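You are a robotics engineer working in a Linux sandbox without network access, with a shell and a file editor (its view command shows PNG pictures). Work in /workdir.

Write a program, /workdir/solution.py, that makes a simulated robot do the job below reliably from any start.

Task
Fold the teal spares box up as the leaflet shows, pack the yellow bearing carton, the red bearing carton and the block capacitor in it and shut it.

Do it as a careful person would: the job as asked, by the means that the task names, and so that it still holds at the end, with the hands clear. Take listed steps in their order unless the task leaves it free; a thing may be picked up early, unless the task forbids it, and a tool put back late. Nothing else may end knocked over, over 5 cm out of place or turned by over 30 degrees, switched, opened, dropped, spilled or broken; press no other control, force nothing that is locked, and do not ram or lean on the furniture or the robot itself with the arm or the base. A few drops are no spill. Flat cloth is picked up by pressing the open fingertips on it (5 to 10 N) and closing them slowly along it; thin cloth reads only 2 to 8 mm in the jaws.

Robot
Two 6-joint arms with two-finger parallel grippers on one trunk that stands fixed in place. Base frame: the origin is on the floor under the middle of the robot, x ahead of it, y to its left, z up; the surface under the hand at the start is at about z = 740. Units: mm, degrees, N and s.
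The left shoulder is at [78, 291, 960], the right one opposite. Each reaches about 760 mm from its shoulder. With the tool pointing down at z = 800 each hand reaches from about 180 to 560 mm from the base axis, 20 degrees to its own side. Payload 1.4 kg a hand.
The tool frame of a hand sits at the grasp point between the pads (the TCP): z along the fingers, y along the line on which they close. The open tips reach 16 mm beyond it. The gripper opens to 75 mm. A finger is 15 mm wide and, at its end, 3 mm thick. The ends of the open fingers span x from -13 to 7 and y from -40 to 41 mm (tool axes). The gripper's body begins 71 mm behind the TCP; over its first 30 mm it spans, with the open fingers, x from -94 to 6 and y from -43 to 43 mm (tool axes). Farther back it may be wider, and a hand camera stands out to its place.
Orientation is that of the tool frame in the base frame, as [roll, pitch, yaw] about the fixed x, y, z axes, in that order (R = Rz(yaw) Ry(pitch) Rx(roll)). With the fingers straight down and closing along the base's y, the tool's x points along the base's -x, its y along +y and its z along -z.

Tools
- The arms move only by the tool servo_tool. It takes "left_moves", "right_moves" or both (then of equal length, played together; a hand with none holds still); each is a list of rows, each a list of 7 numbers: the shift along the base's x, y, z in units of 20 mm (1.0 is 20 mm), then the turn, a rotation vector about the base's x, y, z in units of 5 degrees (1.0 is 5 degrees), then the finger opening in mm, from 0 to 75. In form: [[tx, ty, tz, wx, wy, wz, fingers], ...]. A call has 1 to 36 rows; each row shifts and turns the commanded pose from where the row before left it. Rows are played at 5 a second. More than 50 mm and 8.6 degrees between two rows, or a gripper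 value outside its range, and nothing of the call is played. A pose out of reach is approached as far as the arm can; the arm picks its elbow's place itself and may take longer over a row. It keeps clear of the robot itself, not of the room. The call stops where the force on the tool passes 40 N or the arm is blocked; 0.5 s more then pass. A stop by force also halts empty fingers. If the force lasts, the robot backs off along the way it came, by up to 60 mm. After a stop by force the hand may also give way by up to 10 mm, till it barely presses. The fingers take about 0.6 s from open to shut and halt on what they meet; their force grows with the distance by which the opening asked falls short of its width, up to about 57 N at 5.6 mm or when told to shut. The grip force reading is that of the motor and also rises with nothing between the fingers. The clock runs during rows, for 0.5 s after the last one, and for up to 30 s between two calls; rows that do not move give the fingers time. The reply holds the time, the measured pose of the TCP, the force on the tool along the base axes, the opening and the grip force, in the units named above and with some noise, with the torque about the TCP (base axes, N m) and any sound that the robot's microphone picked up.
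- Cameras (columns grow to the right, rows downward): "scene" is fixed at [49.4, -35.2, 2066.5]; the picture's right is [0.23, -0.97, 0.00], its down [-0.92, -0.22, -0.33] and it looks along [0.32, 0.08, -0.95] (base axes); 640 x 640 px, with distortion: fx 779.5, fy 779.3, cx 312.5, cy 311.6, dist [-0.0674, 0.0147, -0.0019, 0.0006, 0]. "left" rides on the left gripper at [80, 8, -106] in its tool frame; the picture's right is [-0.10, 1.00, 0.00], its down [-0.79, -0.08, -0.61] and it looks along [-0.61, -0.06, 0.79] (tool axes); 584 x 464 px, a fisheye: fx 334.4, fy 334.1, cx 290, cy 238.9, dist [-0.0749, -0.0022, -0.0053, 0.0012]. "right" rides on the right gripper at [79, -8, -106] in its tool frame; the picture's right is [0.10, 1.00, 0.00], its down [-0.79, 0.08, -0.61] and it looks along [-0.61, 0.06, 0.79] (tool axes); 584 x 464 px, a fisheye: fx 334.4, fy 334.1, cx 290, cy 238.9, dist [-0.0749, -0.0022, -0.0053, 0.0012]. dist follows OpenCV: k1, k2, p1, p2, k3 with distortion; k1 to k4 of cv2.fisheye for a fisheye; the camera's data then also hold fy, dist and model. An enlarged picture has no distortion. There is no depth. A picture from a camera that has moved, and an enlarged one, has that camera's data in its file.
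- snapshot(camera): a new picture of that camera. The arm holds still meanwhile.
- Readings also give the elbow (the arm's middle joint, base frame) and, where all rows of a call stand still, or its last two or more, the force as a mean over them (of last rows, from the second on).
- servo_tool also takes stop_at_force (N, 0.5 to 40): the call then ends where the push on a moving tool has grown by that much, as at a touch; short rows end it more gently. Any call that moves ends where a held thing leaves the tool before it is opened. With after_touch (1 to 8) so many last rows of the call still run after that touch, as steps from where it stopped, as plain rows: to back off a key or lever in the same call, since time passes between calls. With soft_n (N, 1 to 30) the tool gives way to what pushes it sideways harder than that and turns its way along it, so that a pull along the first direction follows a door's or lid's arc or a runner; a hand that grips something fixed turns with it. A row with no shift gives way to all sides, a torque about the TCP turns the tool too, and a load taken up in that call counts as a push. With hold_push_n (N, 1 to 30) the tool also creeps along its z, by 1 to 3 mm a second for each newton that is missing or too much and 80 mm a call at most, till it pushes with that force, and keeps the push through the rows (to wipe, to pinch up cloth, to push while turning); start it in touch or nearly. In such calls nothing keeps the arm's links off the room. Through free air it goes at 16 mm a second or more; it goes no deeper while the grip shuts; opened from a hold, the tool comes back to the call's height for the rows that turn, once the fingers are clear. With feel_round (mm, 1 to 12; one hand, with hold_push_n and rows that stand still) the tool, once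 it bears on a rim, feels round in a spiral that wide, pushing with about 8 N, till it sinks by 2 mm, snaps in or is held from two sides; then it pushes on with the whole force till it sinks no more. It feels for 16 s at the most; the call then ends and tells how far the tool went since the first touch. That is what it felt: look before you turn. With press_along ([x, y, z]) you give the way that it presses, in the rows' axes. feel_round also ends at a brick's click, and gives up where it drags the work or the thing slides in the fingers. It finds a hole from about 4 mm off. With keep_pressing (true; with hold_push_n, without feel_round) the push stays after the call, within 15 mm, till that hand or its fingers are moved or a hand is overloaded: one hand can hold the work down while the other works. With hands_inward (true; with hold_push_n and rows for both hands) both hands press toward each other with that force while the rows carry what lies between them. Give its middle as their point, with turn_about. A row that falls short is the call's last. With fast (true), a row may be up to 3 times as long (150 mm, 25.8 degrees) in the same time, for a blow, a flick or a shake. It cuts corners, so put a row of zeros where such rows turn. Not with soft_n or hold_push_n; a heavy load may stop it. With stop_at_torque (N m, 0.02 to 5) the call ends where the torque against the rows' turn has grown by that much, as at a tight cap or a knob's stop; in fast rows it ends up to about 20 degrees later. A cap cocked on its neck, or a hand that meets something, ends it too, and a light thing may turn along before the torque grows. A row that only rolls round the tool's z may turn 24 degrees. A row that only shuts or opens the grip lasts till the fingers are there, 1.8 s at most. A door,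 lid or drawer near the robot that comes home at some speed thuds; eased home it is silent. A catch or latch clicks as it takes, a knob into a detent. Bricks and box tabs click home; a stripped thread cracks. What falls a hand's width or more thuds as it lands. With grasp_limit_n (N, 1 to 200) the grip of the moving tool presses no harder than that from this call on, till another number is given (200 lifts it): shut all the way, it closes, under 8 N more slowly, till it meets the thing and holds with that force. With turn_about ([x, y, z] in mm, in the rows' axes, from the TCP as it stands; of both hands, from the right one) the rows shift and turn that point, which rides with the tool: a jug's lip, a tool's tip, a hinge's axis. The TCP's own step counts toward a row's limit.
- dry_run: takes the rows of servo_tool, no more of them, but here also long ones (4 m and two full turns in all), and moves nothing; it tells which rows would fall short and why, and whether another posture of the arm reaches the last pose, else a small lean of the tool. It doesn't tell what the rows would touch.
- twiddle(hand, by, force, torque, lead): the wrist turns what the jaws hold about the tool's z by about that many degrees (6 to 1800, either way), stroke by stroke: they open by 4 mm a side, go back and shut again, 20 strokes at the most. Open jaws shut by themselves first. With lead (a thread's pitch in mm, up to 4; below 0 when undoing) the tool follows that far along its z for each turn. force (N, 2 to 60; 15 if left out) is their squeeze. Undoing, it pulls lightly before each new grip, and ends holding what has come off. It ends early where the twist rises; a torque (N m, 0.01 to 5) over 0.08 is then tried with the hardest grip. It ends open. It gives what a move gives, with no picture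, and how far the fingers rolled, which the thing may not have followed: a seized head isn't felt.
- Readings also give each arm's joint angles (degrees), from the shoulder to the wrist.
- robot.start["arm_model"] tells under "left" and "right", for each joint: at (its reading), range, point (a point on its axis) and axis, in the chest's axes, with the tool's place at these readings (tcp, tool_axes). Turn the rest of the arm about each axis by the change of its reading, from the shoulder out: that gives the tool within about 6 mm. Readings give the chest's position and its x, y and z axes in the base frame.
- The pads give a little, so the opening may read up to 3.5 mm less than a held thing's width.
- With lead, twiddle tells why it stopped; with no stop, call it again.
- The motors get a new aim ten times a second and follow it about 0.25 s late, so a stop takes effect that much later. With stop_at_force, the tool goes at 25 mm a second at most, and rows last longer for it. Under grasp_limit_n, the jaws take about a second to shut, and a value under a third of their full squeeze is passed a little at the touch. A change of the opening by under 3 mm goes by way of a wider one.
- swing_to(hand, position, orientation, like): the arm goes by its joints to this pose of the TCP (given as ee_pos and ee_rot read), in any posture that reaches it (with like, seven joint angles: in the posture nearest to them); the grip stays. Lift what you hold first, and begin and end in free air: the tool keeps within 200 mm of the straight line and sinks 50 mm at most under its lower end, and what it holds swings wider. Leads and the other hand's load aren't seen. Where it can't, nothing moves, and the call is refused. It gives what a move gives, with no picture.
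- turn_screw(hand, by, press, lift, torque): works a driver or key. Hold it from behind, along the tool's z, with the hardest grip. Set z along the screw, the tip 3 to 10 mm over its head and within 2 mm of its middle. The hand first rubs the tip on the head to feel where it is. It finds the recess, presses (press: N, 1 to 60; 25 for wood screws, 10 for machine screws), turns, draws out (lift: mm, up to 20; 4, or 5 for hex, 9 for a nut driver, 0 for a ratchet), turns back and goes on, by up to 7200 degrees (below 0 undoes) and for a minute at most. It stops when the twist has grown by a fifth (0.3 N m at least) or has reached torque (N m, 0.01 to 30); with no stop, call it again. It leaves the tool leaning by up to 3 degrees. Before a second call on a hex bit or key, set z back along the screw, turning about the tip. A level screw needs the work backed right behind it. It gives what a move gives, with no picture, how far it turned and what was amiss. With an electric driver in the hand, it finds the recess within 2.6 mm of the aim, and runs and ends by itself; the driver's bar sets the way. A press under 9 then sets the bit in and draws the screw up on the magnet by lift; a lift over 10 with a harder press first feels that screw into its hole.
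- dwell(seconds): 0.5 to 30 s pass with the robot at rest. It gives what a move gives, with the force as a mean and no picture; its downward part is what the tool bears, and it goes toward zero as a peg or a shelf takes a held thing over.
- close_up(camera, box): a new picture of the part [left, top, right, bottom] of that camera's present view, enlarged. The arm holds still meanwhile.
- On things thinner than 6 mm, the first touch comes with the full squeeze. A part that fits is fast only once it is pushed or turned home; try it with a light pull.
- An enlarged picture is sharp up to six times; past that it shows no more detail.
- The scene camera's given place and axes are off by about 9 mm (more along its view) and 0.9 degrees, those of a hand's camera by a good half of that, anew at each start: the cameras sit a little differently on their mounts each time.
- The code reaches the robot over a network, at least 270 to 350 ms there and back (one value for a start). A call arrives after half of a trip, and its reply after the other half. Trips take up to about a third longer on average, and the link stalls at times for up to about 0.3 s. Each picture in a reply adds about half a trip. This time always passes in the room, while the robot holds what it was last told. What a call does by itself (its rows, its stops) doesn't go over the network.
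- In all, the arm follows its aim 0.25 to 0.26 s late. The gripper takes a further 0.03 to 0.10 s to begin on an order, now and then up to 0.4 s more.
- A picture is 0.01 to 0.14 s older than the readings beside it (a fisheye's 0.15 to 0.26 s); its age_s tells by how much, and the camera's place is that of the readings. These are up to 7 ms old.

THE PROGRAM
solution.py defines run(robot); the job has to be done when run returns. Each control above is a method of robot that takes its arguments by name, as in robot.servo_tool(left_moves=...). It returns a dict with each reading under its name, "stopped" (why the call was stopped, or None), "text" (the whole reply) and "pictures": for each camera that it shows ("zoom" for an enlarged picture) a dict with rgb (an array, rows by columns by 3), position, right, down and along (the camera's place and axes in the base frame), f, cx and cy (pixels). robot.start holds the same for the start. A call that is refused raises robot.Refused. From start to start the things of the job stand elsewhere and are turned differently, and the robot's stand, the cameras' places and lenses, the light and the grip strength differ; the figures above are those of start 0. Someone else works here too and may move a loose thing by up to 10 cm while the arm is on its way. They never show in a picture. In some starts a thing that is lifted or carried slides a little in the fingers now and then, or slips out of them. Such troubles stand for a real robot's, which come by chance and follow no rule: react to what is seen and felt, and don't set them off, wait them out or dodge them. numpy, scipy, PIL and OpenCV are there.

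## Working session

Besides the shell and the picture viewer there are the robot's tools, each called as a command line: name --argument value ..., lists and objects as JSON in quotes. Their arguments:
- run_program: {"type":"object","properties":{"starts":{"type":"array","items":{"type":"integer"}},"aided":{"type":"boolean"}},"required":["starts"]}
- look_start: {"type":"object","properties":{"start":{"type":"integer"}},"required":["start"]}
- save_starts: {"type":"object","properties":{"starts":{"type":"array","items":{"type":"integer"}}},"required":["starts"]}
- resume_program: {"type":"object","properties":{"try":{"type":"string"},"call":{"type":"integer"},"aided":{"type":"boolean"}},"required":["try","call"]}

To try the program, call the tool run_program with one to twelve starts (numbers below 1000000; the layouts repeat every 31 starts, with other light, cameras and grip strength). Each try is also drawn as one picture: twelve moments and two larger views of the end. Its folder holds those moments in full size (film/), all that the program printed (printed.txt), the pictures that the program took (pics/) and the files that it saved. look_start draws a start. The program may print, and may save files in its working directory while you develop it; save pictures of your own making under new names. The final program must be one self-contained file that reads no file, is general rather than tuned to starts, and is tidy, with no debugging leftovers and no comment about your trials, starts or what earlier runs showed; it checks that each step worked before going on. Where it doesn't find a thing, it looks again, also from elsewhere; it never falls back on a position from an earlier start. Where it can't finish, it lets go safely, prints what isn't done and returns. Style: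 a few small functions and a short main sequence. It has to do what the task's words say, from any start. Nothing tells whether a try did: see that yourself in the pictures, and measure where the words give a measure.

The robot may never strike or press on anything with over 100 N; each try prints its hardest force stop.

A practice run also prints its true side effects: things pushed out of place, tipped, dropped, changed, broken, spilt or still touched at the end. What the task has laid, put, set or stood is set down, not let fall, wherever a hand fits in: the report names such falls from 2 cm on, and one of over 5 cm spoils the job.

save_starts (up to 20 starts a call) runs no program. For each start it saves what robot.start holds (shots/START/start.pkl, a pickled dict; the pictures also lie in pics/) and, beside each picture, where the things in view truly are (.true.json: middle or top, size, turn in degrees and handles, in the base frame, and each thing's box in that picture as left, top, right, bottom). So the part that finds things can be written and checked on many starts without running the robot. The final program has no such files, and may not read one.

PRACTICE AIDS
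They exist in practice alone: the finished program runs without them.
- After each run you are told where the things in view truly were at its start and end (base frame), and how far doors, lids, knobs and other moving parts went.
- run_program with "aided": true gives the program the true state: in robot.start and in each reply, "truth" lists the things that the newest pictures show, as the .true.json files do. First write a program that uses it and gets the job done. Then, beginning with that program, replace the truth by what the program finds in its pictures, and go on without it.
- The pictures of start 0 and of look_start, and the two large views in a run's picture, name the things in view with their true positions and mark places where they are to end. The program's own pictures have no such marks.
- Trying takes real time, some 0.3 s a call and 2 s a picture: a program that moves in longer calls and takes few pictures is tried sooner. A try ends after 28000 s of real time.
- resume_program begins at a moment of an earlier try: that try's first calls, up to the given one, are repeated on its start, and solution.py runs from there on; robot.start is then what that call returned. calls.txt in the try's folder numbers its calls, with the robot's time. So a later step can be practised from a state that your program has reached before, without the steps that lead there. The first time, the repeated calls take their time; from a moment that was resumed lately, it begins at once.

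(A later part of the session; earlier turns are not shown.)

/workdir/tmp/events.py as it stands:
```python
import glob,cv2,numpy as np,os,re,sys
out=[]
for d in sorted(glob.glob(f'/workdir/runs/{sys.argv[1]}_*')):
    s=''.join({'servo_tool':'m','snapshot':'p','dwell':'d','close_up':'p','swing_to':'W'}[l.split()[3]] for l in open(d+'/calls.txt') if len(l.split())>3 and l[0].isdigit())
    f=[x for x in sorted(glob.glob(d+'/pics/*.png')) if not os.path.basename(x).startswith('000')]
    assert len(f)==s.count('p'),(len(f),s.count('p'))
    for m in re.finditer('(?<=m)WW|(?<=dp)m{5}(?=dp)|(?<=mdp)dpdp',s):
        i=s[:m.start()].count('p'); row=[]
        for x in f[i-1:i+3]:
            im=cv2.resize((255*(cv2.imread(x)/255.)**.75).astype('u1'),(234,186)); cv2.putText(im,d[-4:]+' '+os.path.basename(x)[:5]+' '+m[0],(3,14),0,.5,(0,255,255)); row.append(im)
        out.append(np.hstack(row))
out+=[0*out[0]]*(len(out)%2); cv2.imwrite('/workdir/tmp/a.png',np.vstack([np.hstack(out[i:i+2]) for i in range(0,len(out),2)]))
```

View /workdir/tmp/a.png

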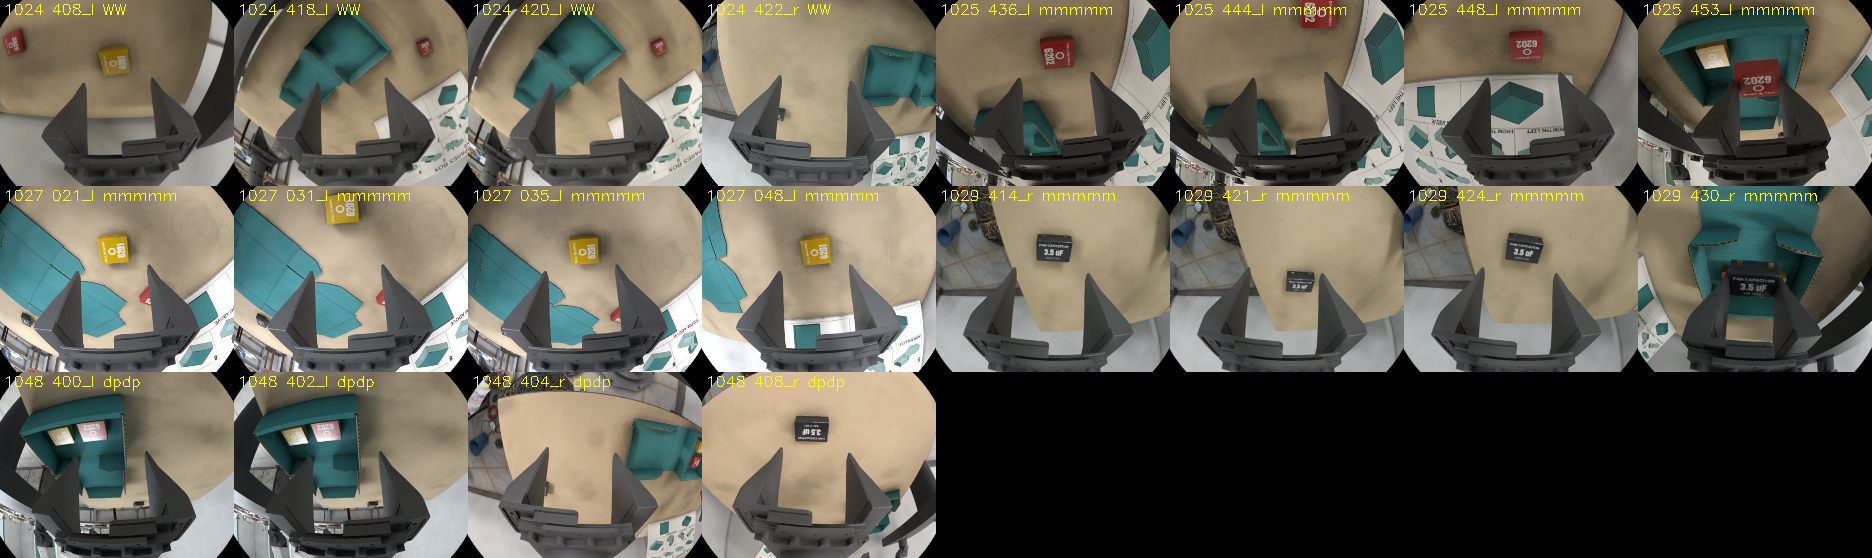

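```bash
cd /workdir
sed -i "s/'(?<=m)WW|(?<=dp)m{5}(?=dp)|(?<=mdp)dpdp'/sys.argv[2] if sys.argv[2:] else '(?<=[mp])WW|(?<=dp)m{5}(?=dp)'/" tmp/events.py; python3 tmp/events.py 071 '(?<=p)WW'; cmp solution.py tmp/solution_071.py && echo same
```

```text
same
```

View /workdir/tmp/a.png

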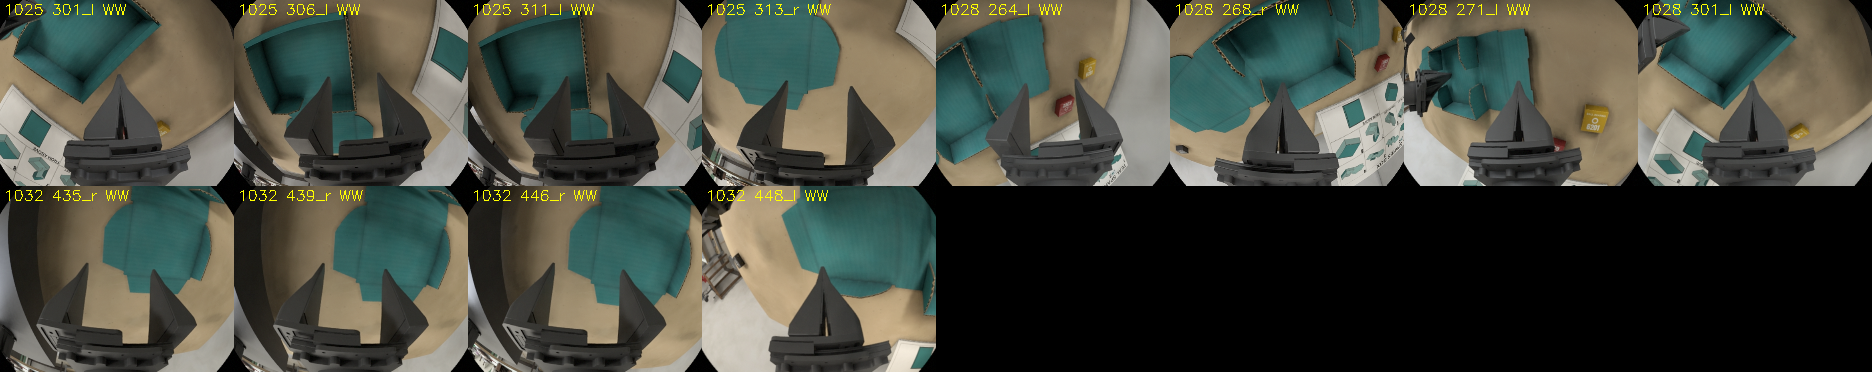

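run_program --starts '[1031,1033,1034,1035,1036,1038,1042,1043,1045,1046,1047,1052]'

```text
start 1031: the program ran to its end; ended at 996 s after 453 calls; force stops 0; side effects: none; picture: runs/072_start1031/film.png
truly, at the start (base frame, mm): teal spares box middle [490.0, -126.0, 741.0], turned 10.0 degrees; bearing carton middle [505.0, 255.0, 748.0], turned 77.0 degrees; teal spares box inside top [490.0, -124.0, 743.0], turned 10.0 degrees; bearing carton middle [604.0, 102.0, 748.0], turned 28.0 degrees; block capacitor middle [397.0, -317.0, 750.0], turned -80.0 degrees; teal spares box left lid wing middle [370.0, 46.0, 741.0], turned to 0.0 degrees (shut 90.0, open 0.0); teal spares box left front ear middle [407.0, -239.0, 741.0], turned to -0.0 degrees (shut 90.0, open 0.0); teal spares box left side middle [391.0, -143.0, 741.0], turned to -0.0 degrees (shut 90.0, open 0.0); teal spares box lid flap middle [445.0, 142.0, 741.0], turned to 0.0 degrees (shut 90.0, open 0.0); teal spares box left back ear middle [375.0, -49.0, 741.0], turned to 0.0 degrees (shut 90.0, open 0.0); teal spares box lid middle [459.0, 58.0, 741.0], turned to 0.0 degrees (shut 90.0, open 0.0); teal spares box front wall middle [506.0, -220.0, 741.0], turned to -0.0 degrees (shut 90.0, open 0.0); teal spares box wall top middle [511.0, -247.0, 741.0], turned to -0.0 degrees (shut 90.0, open 0.0); teal spares box inner wall middle [515.0, -274.0, 741.0], turned to 0.0 degrees (shut 90.0, open 0.0); teal spares box back wall middle [474.0, -32.0, 741.0], turned to -0.0 degrees (shut 90.0, open 0.0); teal spares box right lid wing middle [548.0, 76.0, 741.0], turned to 0.0 degrees (shut 90.0, open 0.0)
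truly, at the end (base frame, mm): teal spares box middle [339.0, 89.0, 741.0], turned -172.0 degrees; teal spares box inside top [339.0, 87.0, 743.0], turned -172.0 degrees; bearing carton middle [363.0, 111.0, 751.0], turned 8.0 degrees; teal spares box wall top middle [329.0, 157.0, 790.0], turned to 88.3 degrees (shut 90.0, open 0.0); teal spares box front wall middle [329.0, 160.0, 766.0], turned to 89.4 degrees (shut 90.0, open 0.0); teal spares box inner wall middle [330.0, 153.0, 766.0], turned to 90.8 degrees (shut 90.0, open 0.0); teal spares box lid flap middle [330.0, 149.0, 770.0], turned to 86.8 degrees (shut 90.0, open 0.0); teal spares box right front ear middle [282.0, 150.0, 766.0], turned to 89.6 degrees (shut 90.0, open 0.0); teal spares box lid middle [340.0, 82.0, 789.0], turned to 92.8 degrees (shut 90.0, open 0.0); teal spares box right lid wing middle [269.0, 75.0, 771.0], turned to 92.8 degrees (shut 90.0, open 0.0); teal spares box left side middle [415.0, 100.0, 766.0], turned to 89.2 degrees (shut 90.0, open 0.0); teal spares box right side middle [263.0, 79.0, 766.0], turned to 89.2 degrees (shut 90.0, open 0.0); teal spares box back wall middle [349.0, 17.0, 766.0], turned to 87.4 degrees (shut 90.0, open 0.0); teal spares box right back ear middle [299.0, 14.0, 766.0], turned to 89.4 degrees (shut 90.0, open 0.0); box leaflet middle [753.0, 239.0, 873.0], turned -90.0 degrees
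truly, parts that move: teal spares box left lid wing turns from 90 (shut) to 0 (open) degrees: 0 at the start, 0 to 172 on the way, 92.9 at the end; teal spares box left front ear turns from 90 (shut) to 0 (open) degrees: -0 at the start, -27.5 to 155.2 on the way, 89.6 at the end; teal spares box left side turns from 90 (shut) to 0 (open) degrees: -0 at the start, -0.1 to 146 on the way, 89.2 at the end; teal spares box lid flap turns from 90 (shut) to 0 (open) degrees: 0 at the start, 0 to 114.9 on the way, 86.8 at the end; teal spares box left back ear turns from 90 (shut) to 0 (open) degrees: 0 at the start, -27.4 to 155.4 on the way, 89.4 at the end; teal spares box lid turns from 90 (shut) to 0 (open) degrees: 0 at the start, -0.3 to 92.8 on the way, 92.8 at the end; teal spares box front wall turns from 90 (shut) to 0 (open) degrees: -0 at the start, -3.4 to 90.6 on the way, 89.4 at the end; teal spares box wall top turns from 90 (shut) to 0 (open) degrees: -0 at the start, -0.1 to 97.3 on the way, 88.3 at the end

start 1033: the program ran to its end; ended at 945 s after 435 calls; force stops 0; side effects: none; picture: runs/072_start1033/film.png
truly, at the start (base frame, mm): teal spares box middle [460.0, 64.0, 741.0], turned -154.0 degrees; bearing carton middle [610.0, 295.0, 748.0], turned -73.0 degrees; teal spares box inside top [461.0, 62.0, 743.0], turned -154.0 degrees; bearing carton middle [472.0, 277.0, 748.0], turned -136.0 degrees; block capacitor middle [399.0, -334.0, 750.0], turned -139.0 degrees; teal spares box right side middle [370.0, 19.0, 741.0], turned to -0.0 degrees (shut 90.0, open 0.0); teal spares box right back ear middle [412.0, -66.0, 741.0], turned to 0.0 degrees (shut 90.0, open 0.0); teal spares box inner wall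 middle [394.0, 199.0, 741.0], turned to 0.0 degrees (shut 90.0, open 0.0); teal spares box right front ear middle [327.0, 107.0, 741.0], turned to -0.0 degrees (shut 90.0, open 0.0); teal spares box wall top middle [406.0, 174.0, 741.0], turned to -0.0 degrees (shut 90.0, open 0.0); teal spares box front wall middle [418.0, 150.0, 741.0], turned to -0.0 degrees (shut 90.0, open 0.0); teal spares box right lid wing middle [463.0, -146.0, 741.0], turned to 0.0 degrees (shut 90.0, open 0.0); teal spares box back wall middle [503.0, -22.0, 741.0], turned to -0.0 degrees (shut 90.0, open 0.0); teal spares box left front ear middle [508.0, 196.0, 741.0], turned to -0.0 degrees (shut 90.0, open 0.0); teal spares box lid middle [543.0, -103.0, 741.0], turned to 0.0 degrees (shut 90.0, open 0.0); teal spares box left side middle [551.0, 108.0, 741.0], turned to -0.0 degrees (shut 90.0, open 0.0)
truly, at the end (base frame, mm): teal spares box middle [363.0, 93.0, 741.0], turned -174.0 degrees; bearing carton middle [329.0, 107.0, 751.0], turned -173.0 degrees; bearing carton middle [390.0, 114.0, 751.0], turned -174.0 degrees; teal spares box wall top middle [356.0, 161.0, 790.0], turned to 87.9 degrees (shut 90.0, open 0.0); teal spares box front wall middle [356.0, 164.0, 766.0], turned to 89.4 degrees (shut 90.0, open 0.0); teal spares box inner wall middle [357.0, 157.0, 766.0], turned to 91.2 degrees (shut 90.0, open 0.0); teal spares box left front ear middle [404.0, 166.0, 766.0], turned to 89.6 degrees (shut 90.0, open 0.0); teal spares box lid middle [364.0, 86.0, 788.0], turned to 93.6 degrees (shut 90.0, open 0.0); teal spares box right side middle [287.0, 85.0, 766.0], turned to 89.4 degrees (shut 90.0, open 0.0); teal spares box right lid wing middle [292.0, 81.0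, 770.0], turned to 91.3 degrees (shut 90.0, open 0.0); teal spares box left side middle [440.0, 100.0, 766.0], turned to 89.4 degrees (shut 90.0, open 0.0); teal spares box right back ear middle [320.0, 20.0, 766.0], turned to 89.4 degrees (shut 90.0, open 0.0); teal spares box back wall middle [370.0, 21.0, 766.0], turned to 87.4 degrees (shut 90.0, open 0.0); teal spares box left back ear middle [419.0, 30.0, 766.0], turned to 89.4 degrees (shut 90.0, open 0.0)
truly, parts that move: teal spares box right side turns from 90 (shut) to 0 (open) degrees: -0 at the start, -0 to 142.1 on the way, 89.4 at the end; teal spares box right back ear turns from 90 (shut) to 0 (open) degrees: 0 at the start, -16.5 to 155.8 on the way, 89.4 at the end; teal spares box inner wall turns from 90 (shut) to 0 (open) degrees: 0 at the start, 0 to 111 on the way, 91.2 at the end; teal spares box right front ear turns from 90 (shut) to 0 (open) degrees: -0 at the start, -16.5 to 155.2 on the way, 89.6 at the end; teal spares box wall top turns from 90 (shut) to 0 (open) degrees: -0 at the start, -0.3 to 97.3 on the way, 87.9 at the end; teal spares box front wall turns from 90 (shut) to 0 (open) degrees: -0 at the start, -1.4 to 90.7 on the way, 89.4 at the end; teal spares box right lid wing turns from 90 (shut) to 0 (open) degrees: 0 at the start, 0 to 169.7 on the way, 91.3 at the end; teal spares box back wall turns from 90 (shut) to 0 (open) degrees: -0 at the start, -1.4 to 90.5 on the way, 87.4 at the end

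start 1034: the program ran to its end; ended at 1037 s after 469 calls; force stops 0; side effects: none; picture: runs/072_start1034/film.png
truly, at the start (base frame, mm): teal spares box middle [301.0, -67.0, 741.0], turned -87.0 degrees; bearing carton middle [217.0, 287.0, 748.0], turned -35.0 degrees; teal spares box inside top [303.0, -67.0, 743.0], turned -87.0 degrees; bearing carton middle [518.0, 201.0, 748.0], turned 47.0 degrees; block capacitor middle [539.0, -318.0, 750.0], turned -1.0 degrees; teal spares box right side middle [306.0, -168.0, 741.0], turned to -0.0 degrees (shut 90.0, open 0.0); teal spares box left side middle [296.0, 33.0, 741.0], turned to -0.0 degrees (shut 90.0, open 0.0); teal spares box right front ear middle [209.0, -172.0, 741.0], turned to -0.0 degrees (shut 90.0, open 0.0); teal spares box right back ear middle [401.0, -163.0, 741.0], turned to 0.0 degrees (shut 90.0, open 0.0); teal spares box front wall middle [206.0, -72.0, 741.0], turned to -0.0 degrees (shut 90.0, open 0.0); teal spares box back wall middle [397.0, -62.0, 741.0], turned to -0.0 degrees (shut 90.0, open 0.0); teal spares box left back ear middle [391.0, 38.0, 741.0], turned to 0.0 degrees (shut 90.0, open 0.0); teal spares box wall top middle [178.0, -73.0, 741.0], turned to -0.0 degrees (shut 90.0, open 0.0); teal spares box left front ear middle [199.0, 28.0, 741.0], turned to -0.0 degrees (shut 90.0, open 0.0); teal spares box inner wall middle [151.0, -75.0, 741.0], turned to 0.0 degrees (shut 90.0, open 0.0); teal spares box left lid wing middle [486.0, 32.0, 741.0], turned to 0.0 degrees (shut 90.0, open 0.0)
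truly, at the end (base frame, mm): teal spares box middle [352.0, 64.0, 741.0], turned -177.0 degrees; teal spares box inside top [352.0, 62.0, 743.0], turned -177.0 degrees; bearing carton middle [379.0, 80.0, 751.0], turned 2.0 degrees; teal spares box wall top middle [349.0, 132.0, 790.0], turned to 89.9 degrees (shut 90.0, open 0.0); teal spares box front wall middle [349.0, 136.0, 766.0], turned to 89.4 degrees (shut 90.0, open 0.0); teal spares box inner wall middle [349.0, 128.0, 766.0], turned to 89.2 degrees (shut 90.0, open 0.0); teal spares box lid flap middle [349.0, 124.0, 768.0], turned to 86.4 degrees (shut 90.0, open 0.0); teal spares box left front ear middle [396.0, 134.0, 766.0], turned to 89.6 degrees (shut 90.0, open 0.0); teal spares box lid middle [353.0, 57.0, 789.0], turned to 93.2 degrees (shut 90.0, open 0.0); teal spares box right lid wing middle [281.0, 56.0, 771.0], turned to 91.6 degrees (shut 90.0, open 0.0); teal spares box right side middle [276.0, 60.0, 766.0], turned to 89.6 degrees (shut 90.0, open 0.0); teal spares box left lid wing middle [423.0, 63.0, 771.0], turned to 93.3 degrees (shut 90.0, open 0.0); teal spares box left side middle [429.0, 67.0, 766.0], turned to 89.3 degrees (shut 90.0, open 0.0); teal spares box right back ear middle [306.0, -7.0, 766.0], turned to 89.4 degrees (shut 90.0, open 0.0); teal spares box back wall middle [356.0, -9.0, 766.0], turned to 87.4 degrees (shut 90.0, open 0.0); teal spares box left back ear middle [405.0, -2.0, 766.0], turned to 89.4 degrees (shut 90.0, open 0.0)
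truly, parts that move: teal spares box right side turns from 90 (shut) to 0 (open) degrees: -0 at the start, -0 to 142.8 on the way, 89.6 at the end; teal spares box left side turns from 90 (shut) to 0 (open) degrees: -0 at the start, -0.1 to 145.2 on the way, 89.3 at the end; teal spares box right front ear turns from 90 (shut) to 0 (open) degrees: -0 at the start, -18.9 to 155.7 on the way, 89.6 at the end; teal spares box right back ear turns from 90 (shut) to 0 (open) degrees: 0 at the start, -17.6 to 155.4 on the way, 89.4 at the end; teal spares box front wall turns from 90 (shut) to 0 (open) degrees: -0 at the start, -2.1 to 90.7 on the way, 89.4 at the end; teal spares box back wall turns from 90 (shut) to 0 (open) degrees: -0 at the start, -2.8 to 90.5 on the way, 87.4 at the end; teal spares box left back ear turns from 90 (shut) to 0 (open) degrees: 0 at the start, -25.2 to 155.2 on the way, 89.4 at the end; teal spares box wall top turns from 90 (shut) to 0 (open) degrees: -0 at the start, -0.2 to 97.7 on the way, 89.9 at the end

start 1035: the program ran to its end; ended at 964 s after 432 calls; force stops 0; side effects: none; picture: runs/072_start1035/film.png
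truly, at the start (base frame, mm): teal spares box middle [463.0, 41.0, 741.0], turned -120.0 degrees; bearing carton middle [507.0, 311.0, 748.0], turned 147.0 degrees; teal spares box inside top [465.0, 40.0, 743.0], turned -120.0 degrees; bearing carton middle [501.0, 194.0, 748.0], turned -38.0 degrees; block capacitor middle [284.0, -86.0, 750.0], turned -68.0 degrees; teal spares box right front ear middle [329.0, 3.0, 741.0], turned to -0.0 degrees (shut 90.0, open 0.0); teal spares box right side middle [413.0, -46.0, 741.0], turned to -0.0 degrees (shut 90.0, open 0.0); teal spares box inner wall middle [334.0, 117.0, 741.0], turned to 0.0 degrees (shut 90.0, open 0.0); teal spares box left front ear middle [430.0, 177.0, 741.0], turned to -0.0 degrees (shut 90.0, open 0.0); teal spares box wall top middle [357.0, 103.0, 741.0], turned to -0.0 degrees (shut 90.0, open 0.0); teal spares box right back ear middle [495.0, -94.0, 741.0], turned to 0.0 degrees (shut 90.0, open 0.0); teal spares box front wall middle [381.0, 89.0, 741.0], turned to -0.0 degrees (shut 90.0, open 0.0); teal spares box left side middle [514.0, 128.0, 741.0], turned to -0.0 degrees (shut 90.0, open 0.0); teal spares box back wall middle [546.0, -7.0, 741.0], turned to -0.0 degrees (shut 90.0, open 0.0); teal spares box right lid wing middle [582.0, -132.0, 741.0], turned to 0.0 degrees (shut 90.0, open 0.0); teal spares box lid middle [624.0, -53.0, 741.0], turned to 0.0 degrees (shut 90.0, open 0.0)
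truly, at the end (base frame, mm): teal spares box middle [375.0, 84.0, 741.0], turned -178.0 degrees; teal spares box inside top [375.0, 82.0, 743.0], turned -178.0 degrees; bearing carton middle [403.0, 103.0, 751.0], turned -88.0 degrees; teal spares box wall top middle [373.0, 153.0, 790.0], turned to 88.2 degrees (shut 90.0, open 0.0); teal spares box front wall middle [373.0, 156.0, 766.0], turned to 89.4 degrees (shut 90.0, open 0.0); teal spares box inner wall middle [373.0, 149.0, 766.0], turned to 90.9 degrees (shut 90.0, open 0.0); teal spares box left front ear middle [421.0, 154.0, 766.0], turned to 89.6 degrees (shut 90.0, open 0.0); teal spares box lid middle [375.0, 77.0, 789.0], turned to 93.1 degrees (shut 90.0, open 0.0); teal spares box right lid wing middle [304.0, 78.0, 771.0], turned to 92.9 degrees (shut 90.0, open 0.0); teal spares box right side middle [298.0, 82.0, 766.0], turned to 89.3 degrees (shut 90.0, open 0.0); teal spares box left lid wing middle [446.0, 82.0, 771.0], turned to 93.9 degrees (shut 90.0, open 0.0); teal spares box left side middle [452.0, 86.0, 766.0], turned to 89.3 degrees (shut 90.0, open 0.0); teal spares box right back ear middle [327.0, 14.0, 766.0], turned to 89.4 degrees (shut 90.0, open 0.0); teal spares box back wall middle [377.0, 11.0, 766.0], turned to 87.4 degrees (shut 90.0, open 0.0); teal spares box left back ear middle [427.0, 17.0, 766.0], turned to 89.4 degrees (shut 90.0, open 0.0); box leaflet middle [750.0, 294.0, 873.0], turned -88.0 degrees
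truly, parts that move: teal spares box right front ear turns from 90 (shut) to 0 (open) degrees: -0 at the start, -19.7 to 155.7 on the way, 89.6 at the end; teal spares box right side turns from 90 (shut) to 0 (open) degrees: -0 at the start, -0.1 to 143.1 on the way, 89.3 at the end; teal spares box inner wall turns from 90 (shut) to 0 (open) degrees: 0 at the start, 0 to 110.8 on the way, 90.9 at the end; teal spares box left front ear turns from 90 (shut) to 0 (open) degrees: -0 at the start, -16.4 to 153.3 on the way, 89.6 at the end; teal spares box wall top turns from 90 (shut) to 0 (open) degrees: -0 at the start, -0.2 to 97.5 on the way, 88.2 at the end; teal spares box right back ear turns from 90 (shut) to 0 (open) degrees: 0 at the start, -17.9 to 155.3 on the way, 89.4 at the end; teal spares box front wall turns from 90 (shut) to 0 (open) degrees: -0 at the start, -4.1 to 90.7 on the way, 89.4 at the end; teal spares box left side turns from 90 (shut) to 0 (open) degrees: -0 at the start, -0.1 to 142.1 on the way, 89.3 at the end

start 1036: the program ran to its end; ended at 989 s after 468 calls; force stops 1, the hardest at 40 N; side effects: none; picture: runs/072_start1036/film.png
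truly, at the start (base frame, mm): teal spares box middle [425.0, -50.0, 741.0], turned -100.0 degrees; bearing carton middle [650.0, 260.0, 748.0], turned -152.0 degrees; teal spares box inside top [426.0, -50.0, 743.0], turned -100.0 degrees; bearing carton middle [395.0, 227.0, 748.0], turned -174.0 degrees; block capacitor middle [459.0, -247.0, 750.0], turned -63.0 degrees; teal spares box right side middle [407.0, -149.0, 741.0], turned to -0.0 degrees (shut 90.0, open 0.0); teal spares box right front ear middle [311.0, -132.0, 741.0], turned to -0.0 degrees (shut 90.0, open 0.0); teal spares box left front ear middle [346.0, 66.0, 741.0], turned to -0.0 degrees (shut 90.0, open 0.0); teal spares box front wall middle [330.0, -33.0, 741.0], turned to -0.0 degrees (shut 90.0, open 0.0); teal spares box right back ear middle [501.0, -165.0, 741.0], turned to 0.0 degrees (shut 90.0, open 0.0); teal spares box left side middle [442.0, 50.0, 741.0], turned to -0.0 degrees (shut 90.0, open 0.0); teal spares box wall top middle [303.0, -28.0, 741.0], turned to -0.0 degrees (shut 90.0, open 0.0); teal spares box inner wall middle [277.0, -24.0, 741.0], turned to 0.0 degrees (shut 90.0, open 0.0); teal spares box back wall middle [519.0, -66.0, 741.0], turned to -0.0 degrees (shut 90.0, open 0.0); teal spares box left back ear middle [536.0, 33.0, 741.0], turned to 0.0 degrees (shut 90.0, open 0.0); teal spares box right lid wing middle [595.0, -171.0, 741.0], turned to 0.0 degrees (shut 90.0, open 0.0)
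truly, at the end (base frame, mm): teal spares box middle [363.0, 89.0, 741.0], turned -174.0 degrees; bearing carton middle [332.0, 100.0, 751.0], turned -173.0 degrees; teal spares box inside top [363.0, 87.0, 743.0], turned -174.0 degrees; teal spares box wall top middle [356.0, 157.0, 790.0], turned to 90.1 degrees (shut 90.0, open 0.0); teal spares box front wall middle [355.0, 160.0, 766.0], turned to 89.4 degrees (shut 90.0, open 0.0); teal spares box inner wall middle [356.0, 153.0, 766.0], turned to 89.1 degrees (shut 90.0, open 0.0); teal spares box lid flap middle [357.0, 149.0, 768.0], turned to 86.2 degrees (shut 90.0, open 0.0); teal spares box lid middle [364.0, 82.0, 788.0], turned to 93.4 degrees (shut 90.0, open 0.0); teal spares box right lid wing middle [292.0, 76.0, 770.0], turned to 91.5 degrees (shut 90.0, open 0.0); teal spares box right side middle [287.0, 80.0, 766.0], turned to 89.6 degrees (shut 90.0, open 0.0); teal spares box left lid wing middle [435.0, 92.0, 770.0], turned to 91.9 degrees (shut 90.0, open 0.0); teal spares box left side middle [439.0, 97.0, 766.0], turned to 89.5 degrees (shut 90.0, open 0.0); teal spares box right back ear middle [321.0, 15.0, 766.0], turned to 89.4 degrees (shut 90.0, open 0.0); teal spares box back wall middle [371.0, 16.0, 766.0], turned to 87.4 degrees (shut 90.0, open 0.0); teal spares box left back ear middle [420.0, 26.0, 766.0], turned to 89.4 degrees (shut 90.0, open 0.0)
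truly, parts that move: teal spares box right side turns from 90 (shut) to 0 (open) degrees: -0 at the start, -0.1 to 143 on the way, 89.6 at the end; teal spares box right front ear turns from 90 (shut) to 0 (open) degrees: -0 at the start, -19.5 to 155.5 on the way, 89.6 at the end; teal spares box left front ear turns from 90 (shut) to 0 (open) degrees: -0 at the start, -23.3 to 153.7 on the way, 89.6 at the end; teal spares box front wall turns from 90 (shut) to 0 (open) degrees: -0 at the start, -1.6 to 90.7 on the way, 89.4 at the end; teal spares box right back ear turns from 90 (shut) to 0 (open) degrees: 0 at the start, -17.4 to 155.8 on the way, 89.4 at the end; teal spares box left side turns from 90 (shut) to 0 (open) degrees: -0 at the start, -0 to 144.5 on the way, 89.5 at the end; teal spares box wall top turns from 90 (shut) to 0 (open) degrees: -0 at the start, -0.2 to 97.8 on the way, 90.1 at the end; teal spares box inner wall turns from 90 (shut) to 0 (open) degrees: 0 at the start, 0 to 111.2 on the way, 89.1 at the end

start 1038: the program ran to its end; ended at 1021 s after 477 calls; force stops 0; side effects: none; picture: runs/072_start1038/film.png
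truly, at the start (base frame, mm): teal spares box middle [472.0, -115.0, 741.0], turned -109.0 degrees; bearing carton middle [400.0, 142.0, 748.0], turned 14.0 degrees; teal spares box inside top [473.0, -116.0, 743.0], turned -109.0 degrees; bearing carton middle [489.0, 52.0, 748.0], turned 81.0 degrees; block capacitor middle [240.0, -287.0, 750.0], turned -129.0 degrees; teal spares box right front ear middle [347.0, -179.0, 741.0], turned to -0.0 degrees (shut 90.0, open 0.0); teal spares box right side middle [439.0, -211.0, 741.0], turned to -0.0 degrees (shut 90.0, open 0.0); teal spares box front wall middle [381.0, -84.0, 741.0], turned to -0.0 degrees (shut 90.0, open 0.0); teal spares box wall top middle [355.0, -75.0, 741.0], turned to -0.0 degrees (shut 90.0, open 0.0); teal spares box left front ear middle [412.0, 11.0, 741.0], turned to -0.0 degrees (shut 90.0, open 0.0); teal spares box inner wall middle [330.0, -67.0, 741.0], turned to 0.0 degrees (shut 90.0, open 0.0); teal spares box right back ear middle [529.0, -241.0, 741.0], turned to 0.0 degrees (shut 90.0, open 0.0); teal spares box left side middle [504.0, -20.0, 741.0], turned to -0.0 degrees (shut 90.0, open 0.0); teal spares box back wall middle [562.0, -146.0, 741.0], turned to -0.0 degrees (shut 90.0, open 0.0); teal spares box right lid wing middle [622.0, -262.0, 741.0], turned to 0.0 degrees (shut 90.0, open 0.0); teal spares box left back ear middle [594.0, -51.0, 741.0], turned to 0.0 degrees (shut 90.0, open 0.0)
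truly, at the end (base frame, mm): teal spares box middle [362.0, 94.0, 741.0], turned -176.0 degrees; bearing carton middle [392.0, 114.0, 751.0], turned 94.0 degrees; teal spares box wall top middle [357.0, 163.0, 790.0], turned to 89.7 degrees (shut 90.0, open 0.0); teal spares box front wall middle [357.0, 166.0, 766.0], turned to 89.4 degrees (shut 90.0, open 0.0); teal spares box inner wall middle [358.0, 159.0, 766.0], turned to 89.5 degrees (shut 90.0, open 0.0); teal spares box left front ear middle [405.0, 166.0, 766.0], turned to 89.6 degrees (shut 90.0, open 0.0); teal spares box lid middle [363.0, 87.0, 789.0], turned to 93.2 degrees (shut 90.0, open 0.0); teal spares box right lid wing middle [291.0, 85.0, 771.0], turned to 90.8 degrees (shut 90.0, open 0.0); teal spares box right side middle [286.0, 89.0, 766.0], turned to 89.7 degrees (shut 90.0, open 0.0); teal spares box left lid wing middle [433.0, 95.0, 771.0], turned to 93.2 degrees (shut 90.0, open 0.0); teal spares box left side middle [439.0, 100.0, 766.0], turned to 89.3 degrees (shut 90.0, open 0.0); teal spares box right back ear middle [318.0, 23.0, 766.0], turned to 89.4 degrees (shut 90.0, open 0.0); teal spares box back wall middle [367.0, 22.0, 766.0], turned to 87.4 degrees (shut 90.0, open 0.0); teal spares box left back ear middle [417.0, 30.0, 766.0], turned to 89.4 degrees (shut 90.0, open 0.0); box leaflet middle [677.0, 246.0, 873.0], turned -81.0 degrees
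truly, parts that move: teal spares box right front ear turns from 90 (shut) to 0 (open) degrees: -0 at the start, -19 to 155.5 on the way, 89.6 at the end; teal spares box right side turns from 90 (shut) to 0 (open) degrees: -0 at the start, -0 to 142.9 on the way, 89.7 at the end; teal spares box front wall turns from 90 (shut) to 0 (open) degrees: -0 at the start, -3.7 to 90.7 on the way, 89.4 at the end; teal spares box wall top turns from 90 (shut) to 0 (open) degrees: -0 at the start, -0.3 to 97.8 on the way, 89.7 at the end; teal spares box left front ear turns from 90 (shut) to 0 (open) degrees: -0 at the start, -22.7 to 154.5 on the way, 89.6 at the end; teal spares box inner wall turns from 90 (shut) to 0 (open) degrees: 0 at the start, 0 to 110.8 on the way, 89.5 at the end; teal spares box right back ear turns from 90 (shut) to 0 (open) degrees: 0 at the start, -18.1 to 155.9 on the way, 89.4 at the end; teal spares box left side turns from 90 (shut) to 0 (open) degrees: -0 at the start, -0 to 144.3 on the way, 89.3 at the end

start 1042: the program ran to its end; ended at 984 s after 449 calls; force stops 0; side effects: none; picture: runs/072_start1042/film.png
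truly, at the start (base frame, mm): teal spares box middle [427.0, -17.0, 741.0], turned -36.0 degrees; bearing carton middle [607.0, 349.0, 748.0], turned -123.0 degrees; teal spares box inside top [428.0, -16.0, 743.0], turned -36.0 degrees; bearing carton middle [432.0, 289.0, 748.0], turned 74.0 degrees; block capacitor middle [571.0, -164.0, 750.0], turned 87.0 degrees; teal spares box inner wall middle [340.0, -140.0, 741.0], turned to 0.0 degrees (shut 90.0, open 0.0); teal spares box wall top middle [356.0, -118.0, 741.0], turned to -0.0 degrees (shut 90.0, open 0.0); teal spares box right front ear middle [452.0, -155.0, 741.0], turned to -0.0 degrees (shut 90.0, open 0.0); teal spares box front wall middle [372.0, -95.0, 741.0], turned to -0.0 degrees (shut 90.0, open 0.0); teal spares box left front ear middle [289.0, -38.0, 741.0], turned to -0.0 degrees (shut 90.0, open 0.0)
truly, at the end (base frame, mm): teal spares box middle [354.0, 83.0, 741.0], turned -175.0 degrees; teal spares box inside top [354.0, 81.0, 743.0], turned -175.0 degrees; bearing carton middle [381.0, 101.0, 751.0], turned 5.0 degrees; teal spares box wall top middle [347.0, 151.0, 790.0], turned to 88.3 degrees (shut 90.0, open 0.0); teal spares box front wall middle [347.0, 154.0, 766.0], turned to 89.4 degrees (shut 90.0, open 0.0); teal spares box inner wall middle [348.0, 147.0, 766.0], turned to 90.8 degrees (shut 90.0, open 0.0); teal spares box lid flap middle [348.0, 143.0, 770.0], turned to 86.9 degrees (shut 90.0, open 0.0); teal spares box lid middle [354.0, 76.0, 789.0], turned to 92.7 degrees (shut 90.0, open 0.0); teal spares box right lid wing middle [283.0, 72.0, 771.0], turned to 91.0 degrees (shut 90.0, open 0.0); teal spares box right side middle [277.0, 76.0,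 766.0], turned to 89.2 degrees (shut 90.0, open 0.0); teal spares box left side middle [430.0, 90.0, 766.0], turned to 89.2 degrees (shut 90.0, open 0.0); teal spares box right back ear middle [310.0, 10.0, 766.0], turned to 89.4 degrees (shut 90.0, open 0.0); teal spares box back wall middle [360.0, 10.0, 766.0], turned to 87.4 degrees (shut 90.0, open 0.0); teal spares box left back ear middle [410.0, 19.0, 766.0], turned to 89.4 degrees (shut 90.0, open 0.0)
truly, parts that move: teal spares box inner wall turns from 90 (shut) to 0 (open) degrees: 0 at the start, 0 to 110.4 on the way, 90.8 at the end; teal spares box wall top turns from 90 (shut) to 0 (open) degrees: -0 at the start, -0.3 to 97.6 on the way, 88.3 at the end; teal spares box right front ear turns from 90 (shut) to 0 (open) degrees: -0 at the start, -18.7 to 155.5 on the way, 89.6 at the end; teal spares box front wall turns from 90 (shut) to 0 (open) degrees: -0 at the start, -0.2 to 90.7 on the way, 89.4 at the end; teal spares box left front ear turns from 90 (shut) to 0 (open) degrees: -0 at the start, -23.4 to 150.6 on the way, 89.6 at the end; teal spares box left side turns from 90 (shut) to 0 (open) degrees: -0 at the start, -0.1 to 144.5 on the way, 89.2 at the end; teal spares box back wall turns from 90 (shut) to 0 (open) degrees: -0 at the start, -0.9 to 90.5 on the way, 87.4 at the end; teal spares box right side turns from 90 (shut) to 0 (open) degrees: -0 at the start, -0.1 to 142.8 on the way, 89.2 at the end

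start 1043: the program ran to its end; ended at 695 s after 326 calls; force stops 0; side effects: none; picture: runs/072_start1043/film.png
truly, at the start (base frame, mm): teal spares box middle [403.0, -59.0, 741.0], turned 139.0 degrees; bearing carton middle [419.0, 452.0, 748.0], turned -101.0 degrees; teal spares box inside top [402.0, -60.0, 743.0], turned 139.0 degrees; bearing carton middle [552.0, 269.0, 748.0], turned 132.0 degrees; block capacitor middle [418.0, -336.0, 750.0], turned 151.0 degrees; teal spares box right back ear middle [264.0, -65.0, 741.0], turned to 0.0 degrees (shut 90.0, open 0.0); teal spares box right side middle [327.0, 7.0, 741.0], turned to -0.0 degrees (shut 90.0, open 0.0); teal spares box back wall middle [340.0, -131.0, 741.0], turned to -0.0 degrees (shut 90.0, open 0.0); teal spares box right lid wing middle [211.0, -143.0, 741.0], turned to 0.0 degrees (shut 90.0, open 0.0); teal spares box right front ear middle [391.0, 80.0, 741.0], turned to -0.0 degrees (shut 90.0, open 0.0); teal spares box lid middle [281.0, -200.0, 741.0], turned to 0.0 degrees (shut 90.0, open 0.0); teal spares box left back ear middle [416.0, -197.0, 741.0], turned to 0.0 degrees (shut 90.0, open 0.0); teal spares box front wall middle [465.0, 13.0, 741.0], turned to -0.0 degrees (shut 90.0, open 0.0); teal spares box lid flap middle [224.0, -265.0, 741.0], turned to 0.0 degrees (shut 90.0, open 0.0); teal spares box left lid wing middle [347.0, -261.0, 741.0], turned to 0.0 degrees (shut 90.0, open 0.0); teal spares box left side middle [479.0, -125.0, 741.0], turned to -0.0 degrees (shut 90.0, open 0.0)
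truly, at the end (base frame, mm): teal spares box middle [370.0, 62.0, 741.0], turned -169.0 degrees; bearing carton middle [419.0, 452.0, 748.0], turned -101.0 degrees; teal spares box inside top [371.0, 60.0, 743.0], turned -169.0 degrees; bearing carton middle [552.0, 269.0, 748.0], turned 132.0 degrees; block capacitor middle [550.0, -369.0, 750.0], turned 83.0 degrees; teal spares box inner wall middle [342.0, 209.0, 747.0], turned to 11.1 degrees (shut 90.0, open 0.0); teal spares box lid flap middle [421.0, -205.0, 742.0], turned to 0.2 degrees (shut 90.0, open 0.0); teal spares box wall top middle [347.0, 183.0, 742.0], turned to 0.7 degrees (shut 90.0, open 0.0); teal spares box right lid wing middle [317.0, -141.0, 742.0], turned to 0.3 degrees (shut 90.0, open 0.0); teal spares box front wall middle [352.0, 156.0, 742.0], turned to 0.0 degrees (shut 90.0, open 0.0); teal spares box right front ear middle [309.0, 121.0, 768.0], turned to 87.8 degrees (shut 90.0, open 0.0); teal spares box left front ear middle [405.0, 137.0, 767.0], turned to 91.1 degrees (shut 90.0, open 0.0); teal spares box lid middle [405.0, -121.0, 742.0], turned to -0.0 degrees (shut 90.0, open 0.0); teal spares box left lid wing middle [494.0, -107.0, 742.0], turned to 0.2 degrees (shut 90.0, open 0.0); teal spares box right side middle [293.0, 47.0, 766.0], turned to 85.0 degrees (shut 90.0, open 0.0); teal spares box left side middle [447.0, 76.0, 766.0], turned to 87.2 degrees (shut 90.0, open 0.0)
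truly, parts that move: teal spares box right back ear turns from 90 (shut) to 0 (open) degrees: 0 at the start, -16.3 to 155.3 on the way, 87.8 at the end; teal spares box right side turns from 90 (shut) to 0 (open) degrees: -0 at the start, -0 to 142.2 on the way, 85 at the end; teal spares box back wall turns from 90 (shut) to 0 (open) degrees: -0 at the start, -1.7 to 0.4 on the way, 0 at the end; teal spares box right lid wing turns from 90 (shut) to 0 (open) degrees: 0 at the start, 0 to 0.5 on the way, 0.3 at the end; teal spares box right front ear turns from 90 (shut) to 0 (open) degrees: -0 at the start, -17.2 to 154.9 on the way, 87.8 at the end; teal spares box lid turns from 90 (shut) to 0 (open) degrees: 0 at the start, -0.2 to 1.3 on the way, -0 at the end; teal spares box left back ear turns from 90 (shut) to 0 (open) degrees: 0 at the start, -26.8 to 155.6 on the way, 86 at the end; teal spares box front wall turns from 90 (shut) to 0 (open) degrees: -0 at the start, -1.5 to 0.4 on the way, 0 at the end
Stopped, as a panel would not bend far enough. Not done: fold the front wall, fold the left wing, fold the right wing, fold the flap, pack the yellow bearing carton, pack the red bearing carton, pack the block capacitor, shut the lid

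start 1045: the program ran to its end; ended at 944 s after 426 calls; force stops 0; side effects: none; picture: runs/072_start1045/film.png
truly, at the start (base frame, mm): teal spares box middle [483.0, 2.0, 741.0], turned -157.0 degrees; bearing carton middle [335.0, 324.0, 748.0], turned 118.0 degrees; teal spares box inside top [484.0, 0.0, 743.0], turned -157.0 degrees; bearing carton middle [542.0, 443.0, 748.0], turned -41.0 degrees; block capacitor middle [280.0, -210.0, 750.0], turned 137.0 degrees; teal spares box inner wall middle [425.0, 140.0, 741.0], turned to 0.0 degrees (shut 90.0, open 0.0); teal spares box wall top middle [435.0, 115.0, 741.0], turned to -0.0 degrees (shut 90.0, open 0.0); teal spares box right front ear middle [353.0, 52.0, 741.0], turned to -0.0 degrees (shut 90.0, open 0.0); teal spares box right side middle [391.0, -38.0, 741.0], turned to -0.0 degrees (shut 90.0, open 0.0); teal spares box front wall middle [446.0, 90.0, 741.0], turned to -0.0 degrees (shut 90.0, open 0.0); teal spares box left front ear middle [538.0, 131.0, 741.0], turned to -0.0 degrees (shut 90.0, open 0.0); teal spares box right back ear middle [428.0, -125.0, 741.0], turned to 0.0 degrees (shut 90.0, open 0.0); teal spares box back wall middle [521.0, -86.0, 741.0], turned to -0.0 degrees (shut 90.0, open 0.0); teal spares box left side middle [576.0, 41.0, 741.0], turned to -0.0 degrees (shut 90.0, open 0.0); teal spares box right lid wing middle [474.0, -208.0, 741.0], turned to 0.0 degrees (shut 90.0, open 0.0); box leaflet middle [723.0, 302.0, 873.0], turned -92.0 degrees
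truly, at the end (base frame, mm): teal spares box middle [359.0, 86.0, 741.0], turned -179.0 degrees; teal spares box wall top middle [358.0, 154.0, 790.0], turned to 84.6 degrees (shut 90.0, open 0.0); teal spares box front wall middle [358.0, 158.0, 766.0], turned to 89.4 degrees (shut 90.0, open 0.0); teal spares box inner wall middle [358.0, 151.0, 766.0], turned to 94.5 degrees (shut 90.0, open 0.0); teal spares box left front ear middle [405.0, 155.0, 766.0], turned to 89.6 degrees (shut 90.0, open 0.0); teal spares box lid middle [359.0, 79.0, 789.0], turned to 93.2 degrees (shut 90.0, open 0.0); teal spares box right lid wing middle [288.0, 81.0, 771.0], turned to 92.1 degrees (shut 90.0, open 0.0); teal spares box right side middle [282.0, 85.0, 766.0], turned to 89.3 degrees (shut 90.0, open 0.0); teal spares box left side middle [435.0, 87.0, 766.0], turned to 89.6 degrees (shut 90.0, open 0.0); teal spares box right back ear middle [310.0, 17.0, 766.0], turned to 89.4 degrees (shut 90.0, open 0.0); teal spares box back wall middle [360.0, 13.0, 766.0], turned to 87.4 degrees (shut 90.0, open 0.0); teal spares box left back ear middle [409.0, 18.0, 766.0], turned to 89.4 degrees (shut 90.0, open 0.0); box leaflet middle [723.0, 302.0, 873.0], turned -92.0 degrees
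truly, parts that move: teal spares box inner wall turns from 90 (shut) to 0 (open) degrees: 0 at the start, 0 to 111.3 on the way, 94.5 at the end; teal spares box wall top turns from 90 (shut) to 0 (open) degrees: -0 at the start, -0.2 to 97.2 on the way, 84.6 at the end; teal spares box right front ear turns from 90 (shut) to 0 (open) degrees: -0 at the start, -16.5 to 155.5 on the way, 89.6 at the end; teal spares box right side turns from 90 (shut) to 0 (open) degrees: -0 at the start, -0 to 142 on the way, 89.3 at the end; teal spares box front wall turns from 90 (shut) to 0 (open) degrees: -0 at the start, -0.5 to 90.7 on the way, 89.4 at the end; teal spares box left front ear turns from 90 (shut) to 0 (open) degrees: -0 at the start, -20.7 to 153.5 on the way, 89.6 at the end; teal spares box right back ear turns from 90 (shut) to 0 (open) degrees: 0 at the start, -13.6 to 155.3 on the way, 89.4 at the end; teal spares box back wall turns from 90 (shut) to 0 (open) degrees: -0 at the start, -0.9 to 90.5 on the way, 87.4 at the end

start 1046: the program ran to its end; ended at 1045 s after 465 calls; force stops 0; side effects: none; picture: runs/072_start1046/film.png
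truly, at the start (base frame, mm): teal spares box middle [467.0, -171.0, 741.0], turned -85.0 degrees; bearing carton middle [292.0, 84.0, 748.0], turned -123.0 degrees; teal spares box inside top [469.0, -171.0, 743.0], turned -85.0 degrees; bearing carton middle [400.0, 79.0, 748.0], turned -147.0 degrees; block capacitor middle [462.0, -390.0, 750.0], turned 5.0 degrees; teal spares box right front ear middle [379.0, -280.0, 741.0], turned to -0.0 degrees (shut 90.0, open 0.0); teal spares box wall top middle [344.0, -182.0, 741.0], turned to -0.0 degrees (shut 90.0, open 0.0); teal spares box front wall middle [372.0, -179.0, 741.0], turned to -0.0 degrees (shut 90.0, open 0.0); teal spares box inner wall middle [317.0, -184.0, 741.0], turned to 0.0 degrees (shut 90.0, open 0.0); teal spares box right side middle [476.0, -271.0, 741.0], turned to -0.0 degrees (shut 90.0, open 0.0); teal spares box left front ear middle [361.0, -79.0, 741.0], turned to -0.0 degrees (shut 90.0, open 0.0); teal spares box left side middle [458.0, -70.0, 741.0], turned to -0.0 degrees (shut 90.0, open 0.0); teal spares box right back ear middle [571.0, -262.0, 741.0], turned to 0.0 degrees (shut 90.0, open 0.0); teal spares box back wall middle [562.0, -162.0, 741.0], turned to -0.0 degrees (shut 90.0, open 0.0); teal spares box left back ear middle [553.0, -62.0, 741.0], turned to 0.0 degrees (shut 90.0, open 0.0); teal spares box right lid wing middle [664.0, -244.0, 741.0], turned to 0.0 degrees (shut 90.0, open 0.0)
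truly, at the end (base frame, mm): teal spares box middle [367.0, 89.0, 741.0], turned -176.0 degrees; teal spares box inside top [368.0, 88.0, 743.0], turned -176.0 degrees; teal spares box wall top middle [363.0, 158.0, 790.0], turned to 87.6 degrees (shut 90.0, open 0.0); teal spares box front wall middle [363.0, 161.0, 766.0], turned to 89.4 degrees (shut 90.0, open 0.0); teal spares box inner wall middle [363.0, 154.0, 766.0], turned to 91.6 degrees (shut 90.0, open 0.0); teal spares box lid flap middle [363.0, 150.0, 769.0], turned to 86.5 degrees (shut 90.0, open 0.0); teal spares box left front ear middle [410.0, 161.0, 766.0], turned to 89.6 degrees (shut 90.0, open 0.0); teal spares box lid middle [368.0, 82.0, 789.0], turned to 93.2 degrees (shut 90.0, open 0.0); teal spares box right lid wing middle [297.0, 80.0, 771.0], turned to 92.1 degrees (shut 90.0, open 0.0); teal spares box right side middle [291.0, 84.0, 766.0], turned to 89.4 degrees (shut 90.0, open 0.0); teal spares box left lid wing middle [439.0, 90.0, 771.0], turned to 93.3 degrees (shut 90.0, open 0.0); teal spares box left side middle [444.0, 95.0, 766.0], turned to 89.3 degrees (shut 90.0, open 0.0); teal spares box right back ear middle [322.0, 18.0, 766.0], turned to 89.4 degrees (shut 90.0, open 0.0); teal spares box back wall middle [372.0, 17.0, 766.0], turned to 87.4 degrees (shut 90.0, open 0.0); teal spares box left back ear middle [422.0, 24.0, 766.0], turned to 89.4 degrees (shut 90.0, open 0.0); box leaflet middle [667.0, 217.0, 873.0], turned -90.0 degrees
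truly, parts that move: teal spares box right front ear turns from 90 (shut) to 0 (open) degrees: -0 at the start, -20.6 to 155.3 on the way, 89.6 at the end; teal spares box wall top turns from 90 (shut) to 0 (open) degrees: -0 at the start, -0.2 to 97.6 on the way, 87.6 at the end; teal spares box front wall turns from 90 (shut) to 0 (open) degrees: -0 at the start, -3.5 to 90.6 on the way, 89.4 at the end; teal spares box inner wall turns from 90 (shut) to 0 (open) degrees: 0 at the start, 0 to 111.4 on the way, 91.6 at the end; teal spares box right side turns from 90 (shut) to 0 (open) degrees: -0 at the start, -0 to 143.5 on the way, 89.4 at the end; teal spares box left front ear turns from 90 (shut) to 0 (open) degrees: -0 at the start, -25.1 to 155.4 on the way, 89.6 at the end; teal spares box left side turns from 90 (shut) to 0 (open) degrees: -0 at the start, -0 to 145.2 on the way, 89.3 at the end; teal spares box right back ear turns from 90 (shut) to 0 (open) degrees: 0 at the start, -19.6 to 155.4 on the way, 89.4 at the end

start 1047: the program ran to its end; ended at 944 s after 428 calls; force stops 0; side effects: none; picture: runs/072_start1047/film.png
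truly, at the start (base frame, mm): teal spares box middle [338.0, 85.0, 741.0], turned -98.0 degrees; bearing carton middle [390.0, 415.0, 748.0], turned 99.0 degrees; teal spares box inside top [339.0, 84.0, 743.0], turned -98.0 degrees; bearing carton middle [352.0, 239.0, 748.0], turned 27.0 degrees; block capacitor middle [492.0, -229.0, 750.0], turned -54.0 degrees; teal spares box right front ear middle [227.0, -1.0, 741.0], turned to -0.0 degrees (shut 90.0, open 0.0); teal spares box right side middle [324.0, -15.0, 741.0], turned to -0.0 degrees (shut 90.0, open 0.0); teal spares box front wall middle [243.0, 98.0, 741.0], turned to -0.0 degrees (shut 90.0, open 0.0); teal spares box left front ear middle [255.0, 198.0, 741.0], turned to -0.0 degrees (shut 90.0, open 0.0); teal spares box left side middle [351.0, 184.0, 741.0], turned to -0.0 degrees (shut 90.0, open 0.0); teal spares box wall top middle [216.0, 102.0, 741.0], turned to -0.0 degrees (shut 90.0, open 0.0); teal spares box inner wall middle [189.0, 105.0, 741.0], turned to 0.0 degrees (shut 90.0, open 0.0); teal spares box right back ear middle [418.0, -28.0, 741.0], turned to 0.0 degrees (shut 90.0, open 0.0); teal spares box back wall middle [432.0, 72.0, 741.0], turned to -0.0 degrees (shut 90.0, open 0.0); teal spares box left back ear middle [446.0, 171.0, 741.0], turned to 0.0 degrees (shut 90.0, open 0.0); teal spares box right lid wing middle [513.0, -31.0, 741.0], turned to 0.0 degrees (shut 90.0, open 0.0)
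truly, at the end (base frame, mm): teal spares box middle [360.0, 76.0, 741.0], turned -176.0 degrees; teal spares box inside top [360.0, 74.0, 743.0], turned -176.0 degrees; bearing carton middle [389.0, 93.0, 751.0], turned -86.0 degrees; teal spares box wall top middle [355.0, 144.0, 790.0], turned to 86.8 degrees (shut 90.0, open 0.0); teal spares box front wall middle [355.0, 147.0, 766.0], turned to 89.4 degrees (shut 90.0, open 0.0); teal spares box lid flap middle [356.0, 136.0, 772.0], turned to 87.7 degrees (shut 90.0, open 0.0); teal spares box inner wall middle [355.0, 140.0, 766.0], turned to 92.4 degrees (shut 90.0, open 0.0); teal spares box left front ear middle [403.0, 147.0, 766.0], turned to 89.6 degrees (shut 90.0, open 0.0); teal spares box lid middle [360.0, 68.0, 791.0], turned to 91.8 degrees (shut 90.0, open 0.0); teal spares box right lid wing middle [289.0, 67.0, 772.0], turned to 92.9 degrees (shut 90.0, open 0.0); teal spares box right side middle [283.0, 70.0, 766.0], turned to 89.1 degrees (shut 90.0, open 0.0); teal spares box left side middle [437.0, 81.0, 766.0], turned to 89.3 degrees (shut 90.0, open 0.0); teal spares box right back ear middle [315.0, 4.0, 766.0], turned to 89.4 degrees (shut 90.0, open 0.0); teal spares box back wall middle [365.0, 3.0, 766.0], turned to 87.3 degrees (shut 90.0, open 0.0); teal spares box left back ear middle [414.0, 11.0, 766.0], turned to 89.4 degrees (shut 90.0, open 0.0); box leaflet middle [694.0, 341.0, 873.0], turned -91.0 degrees
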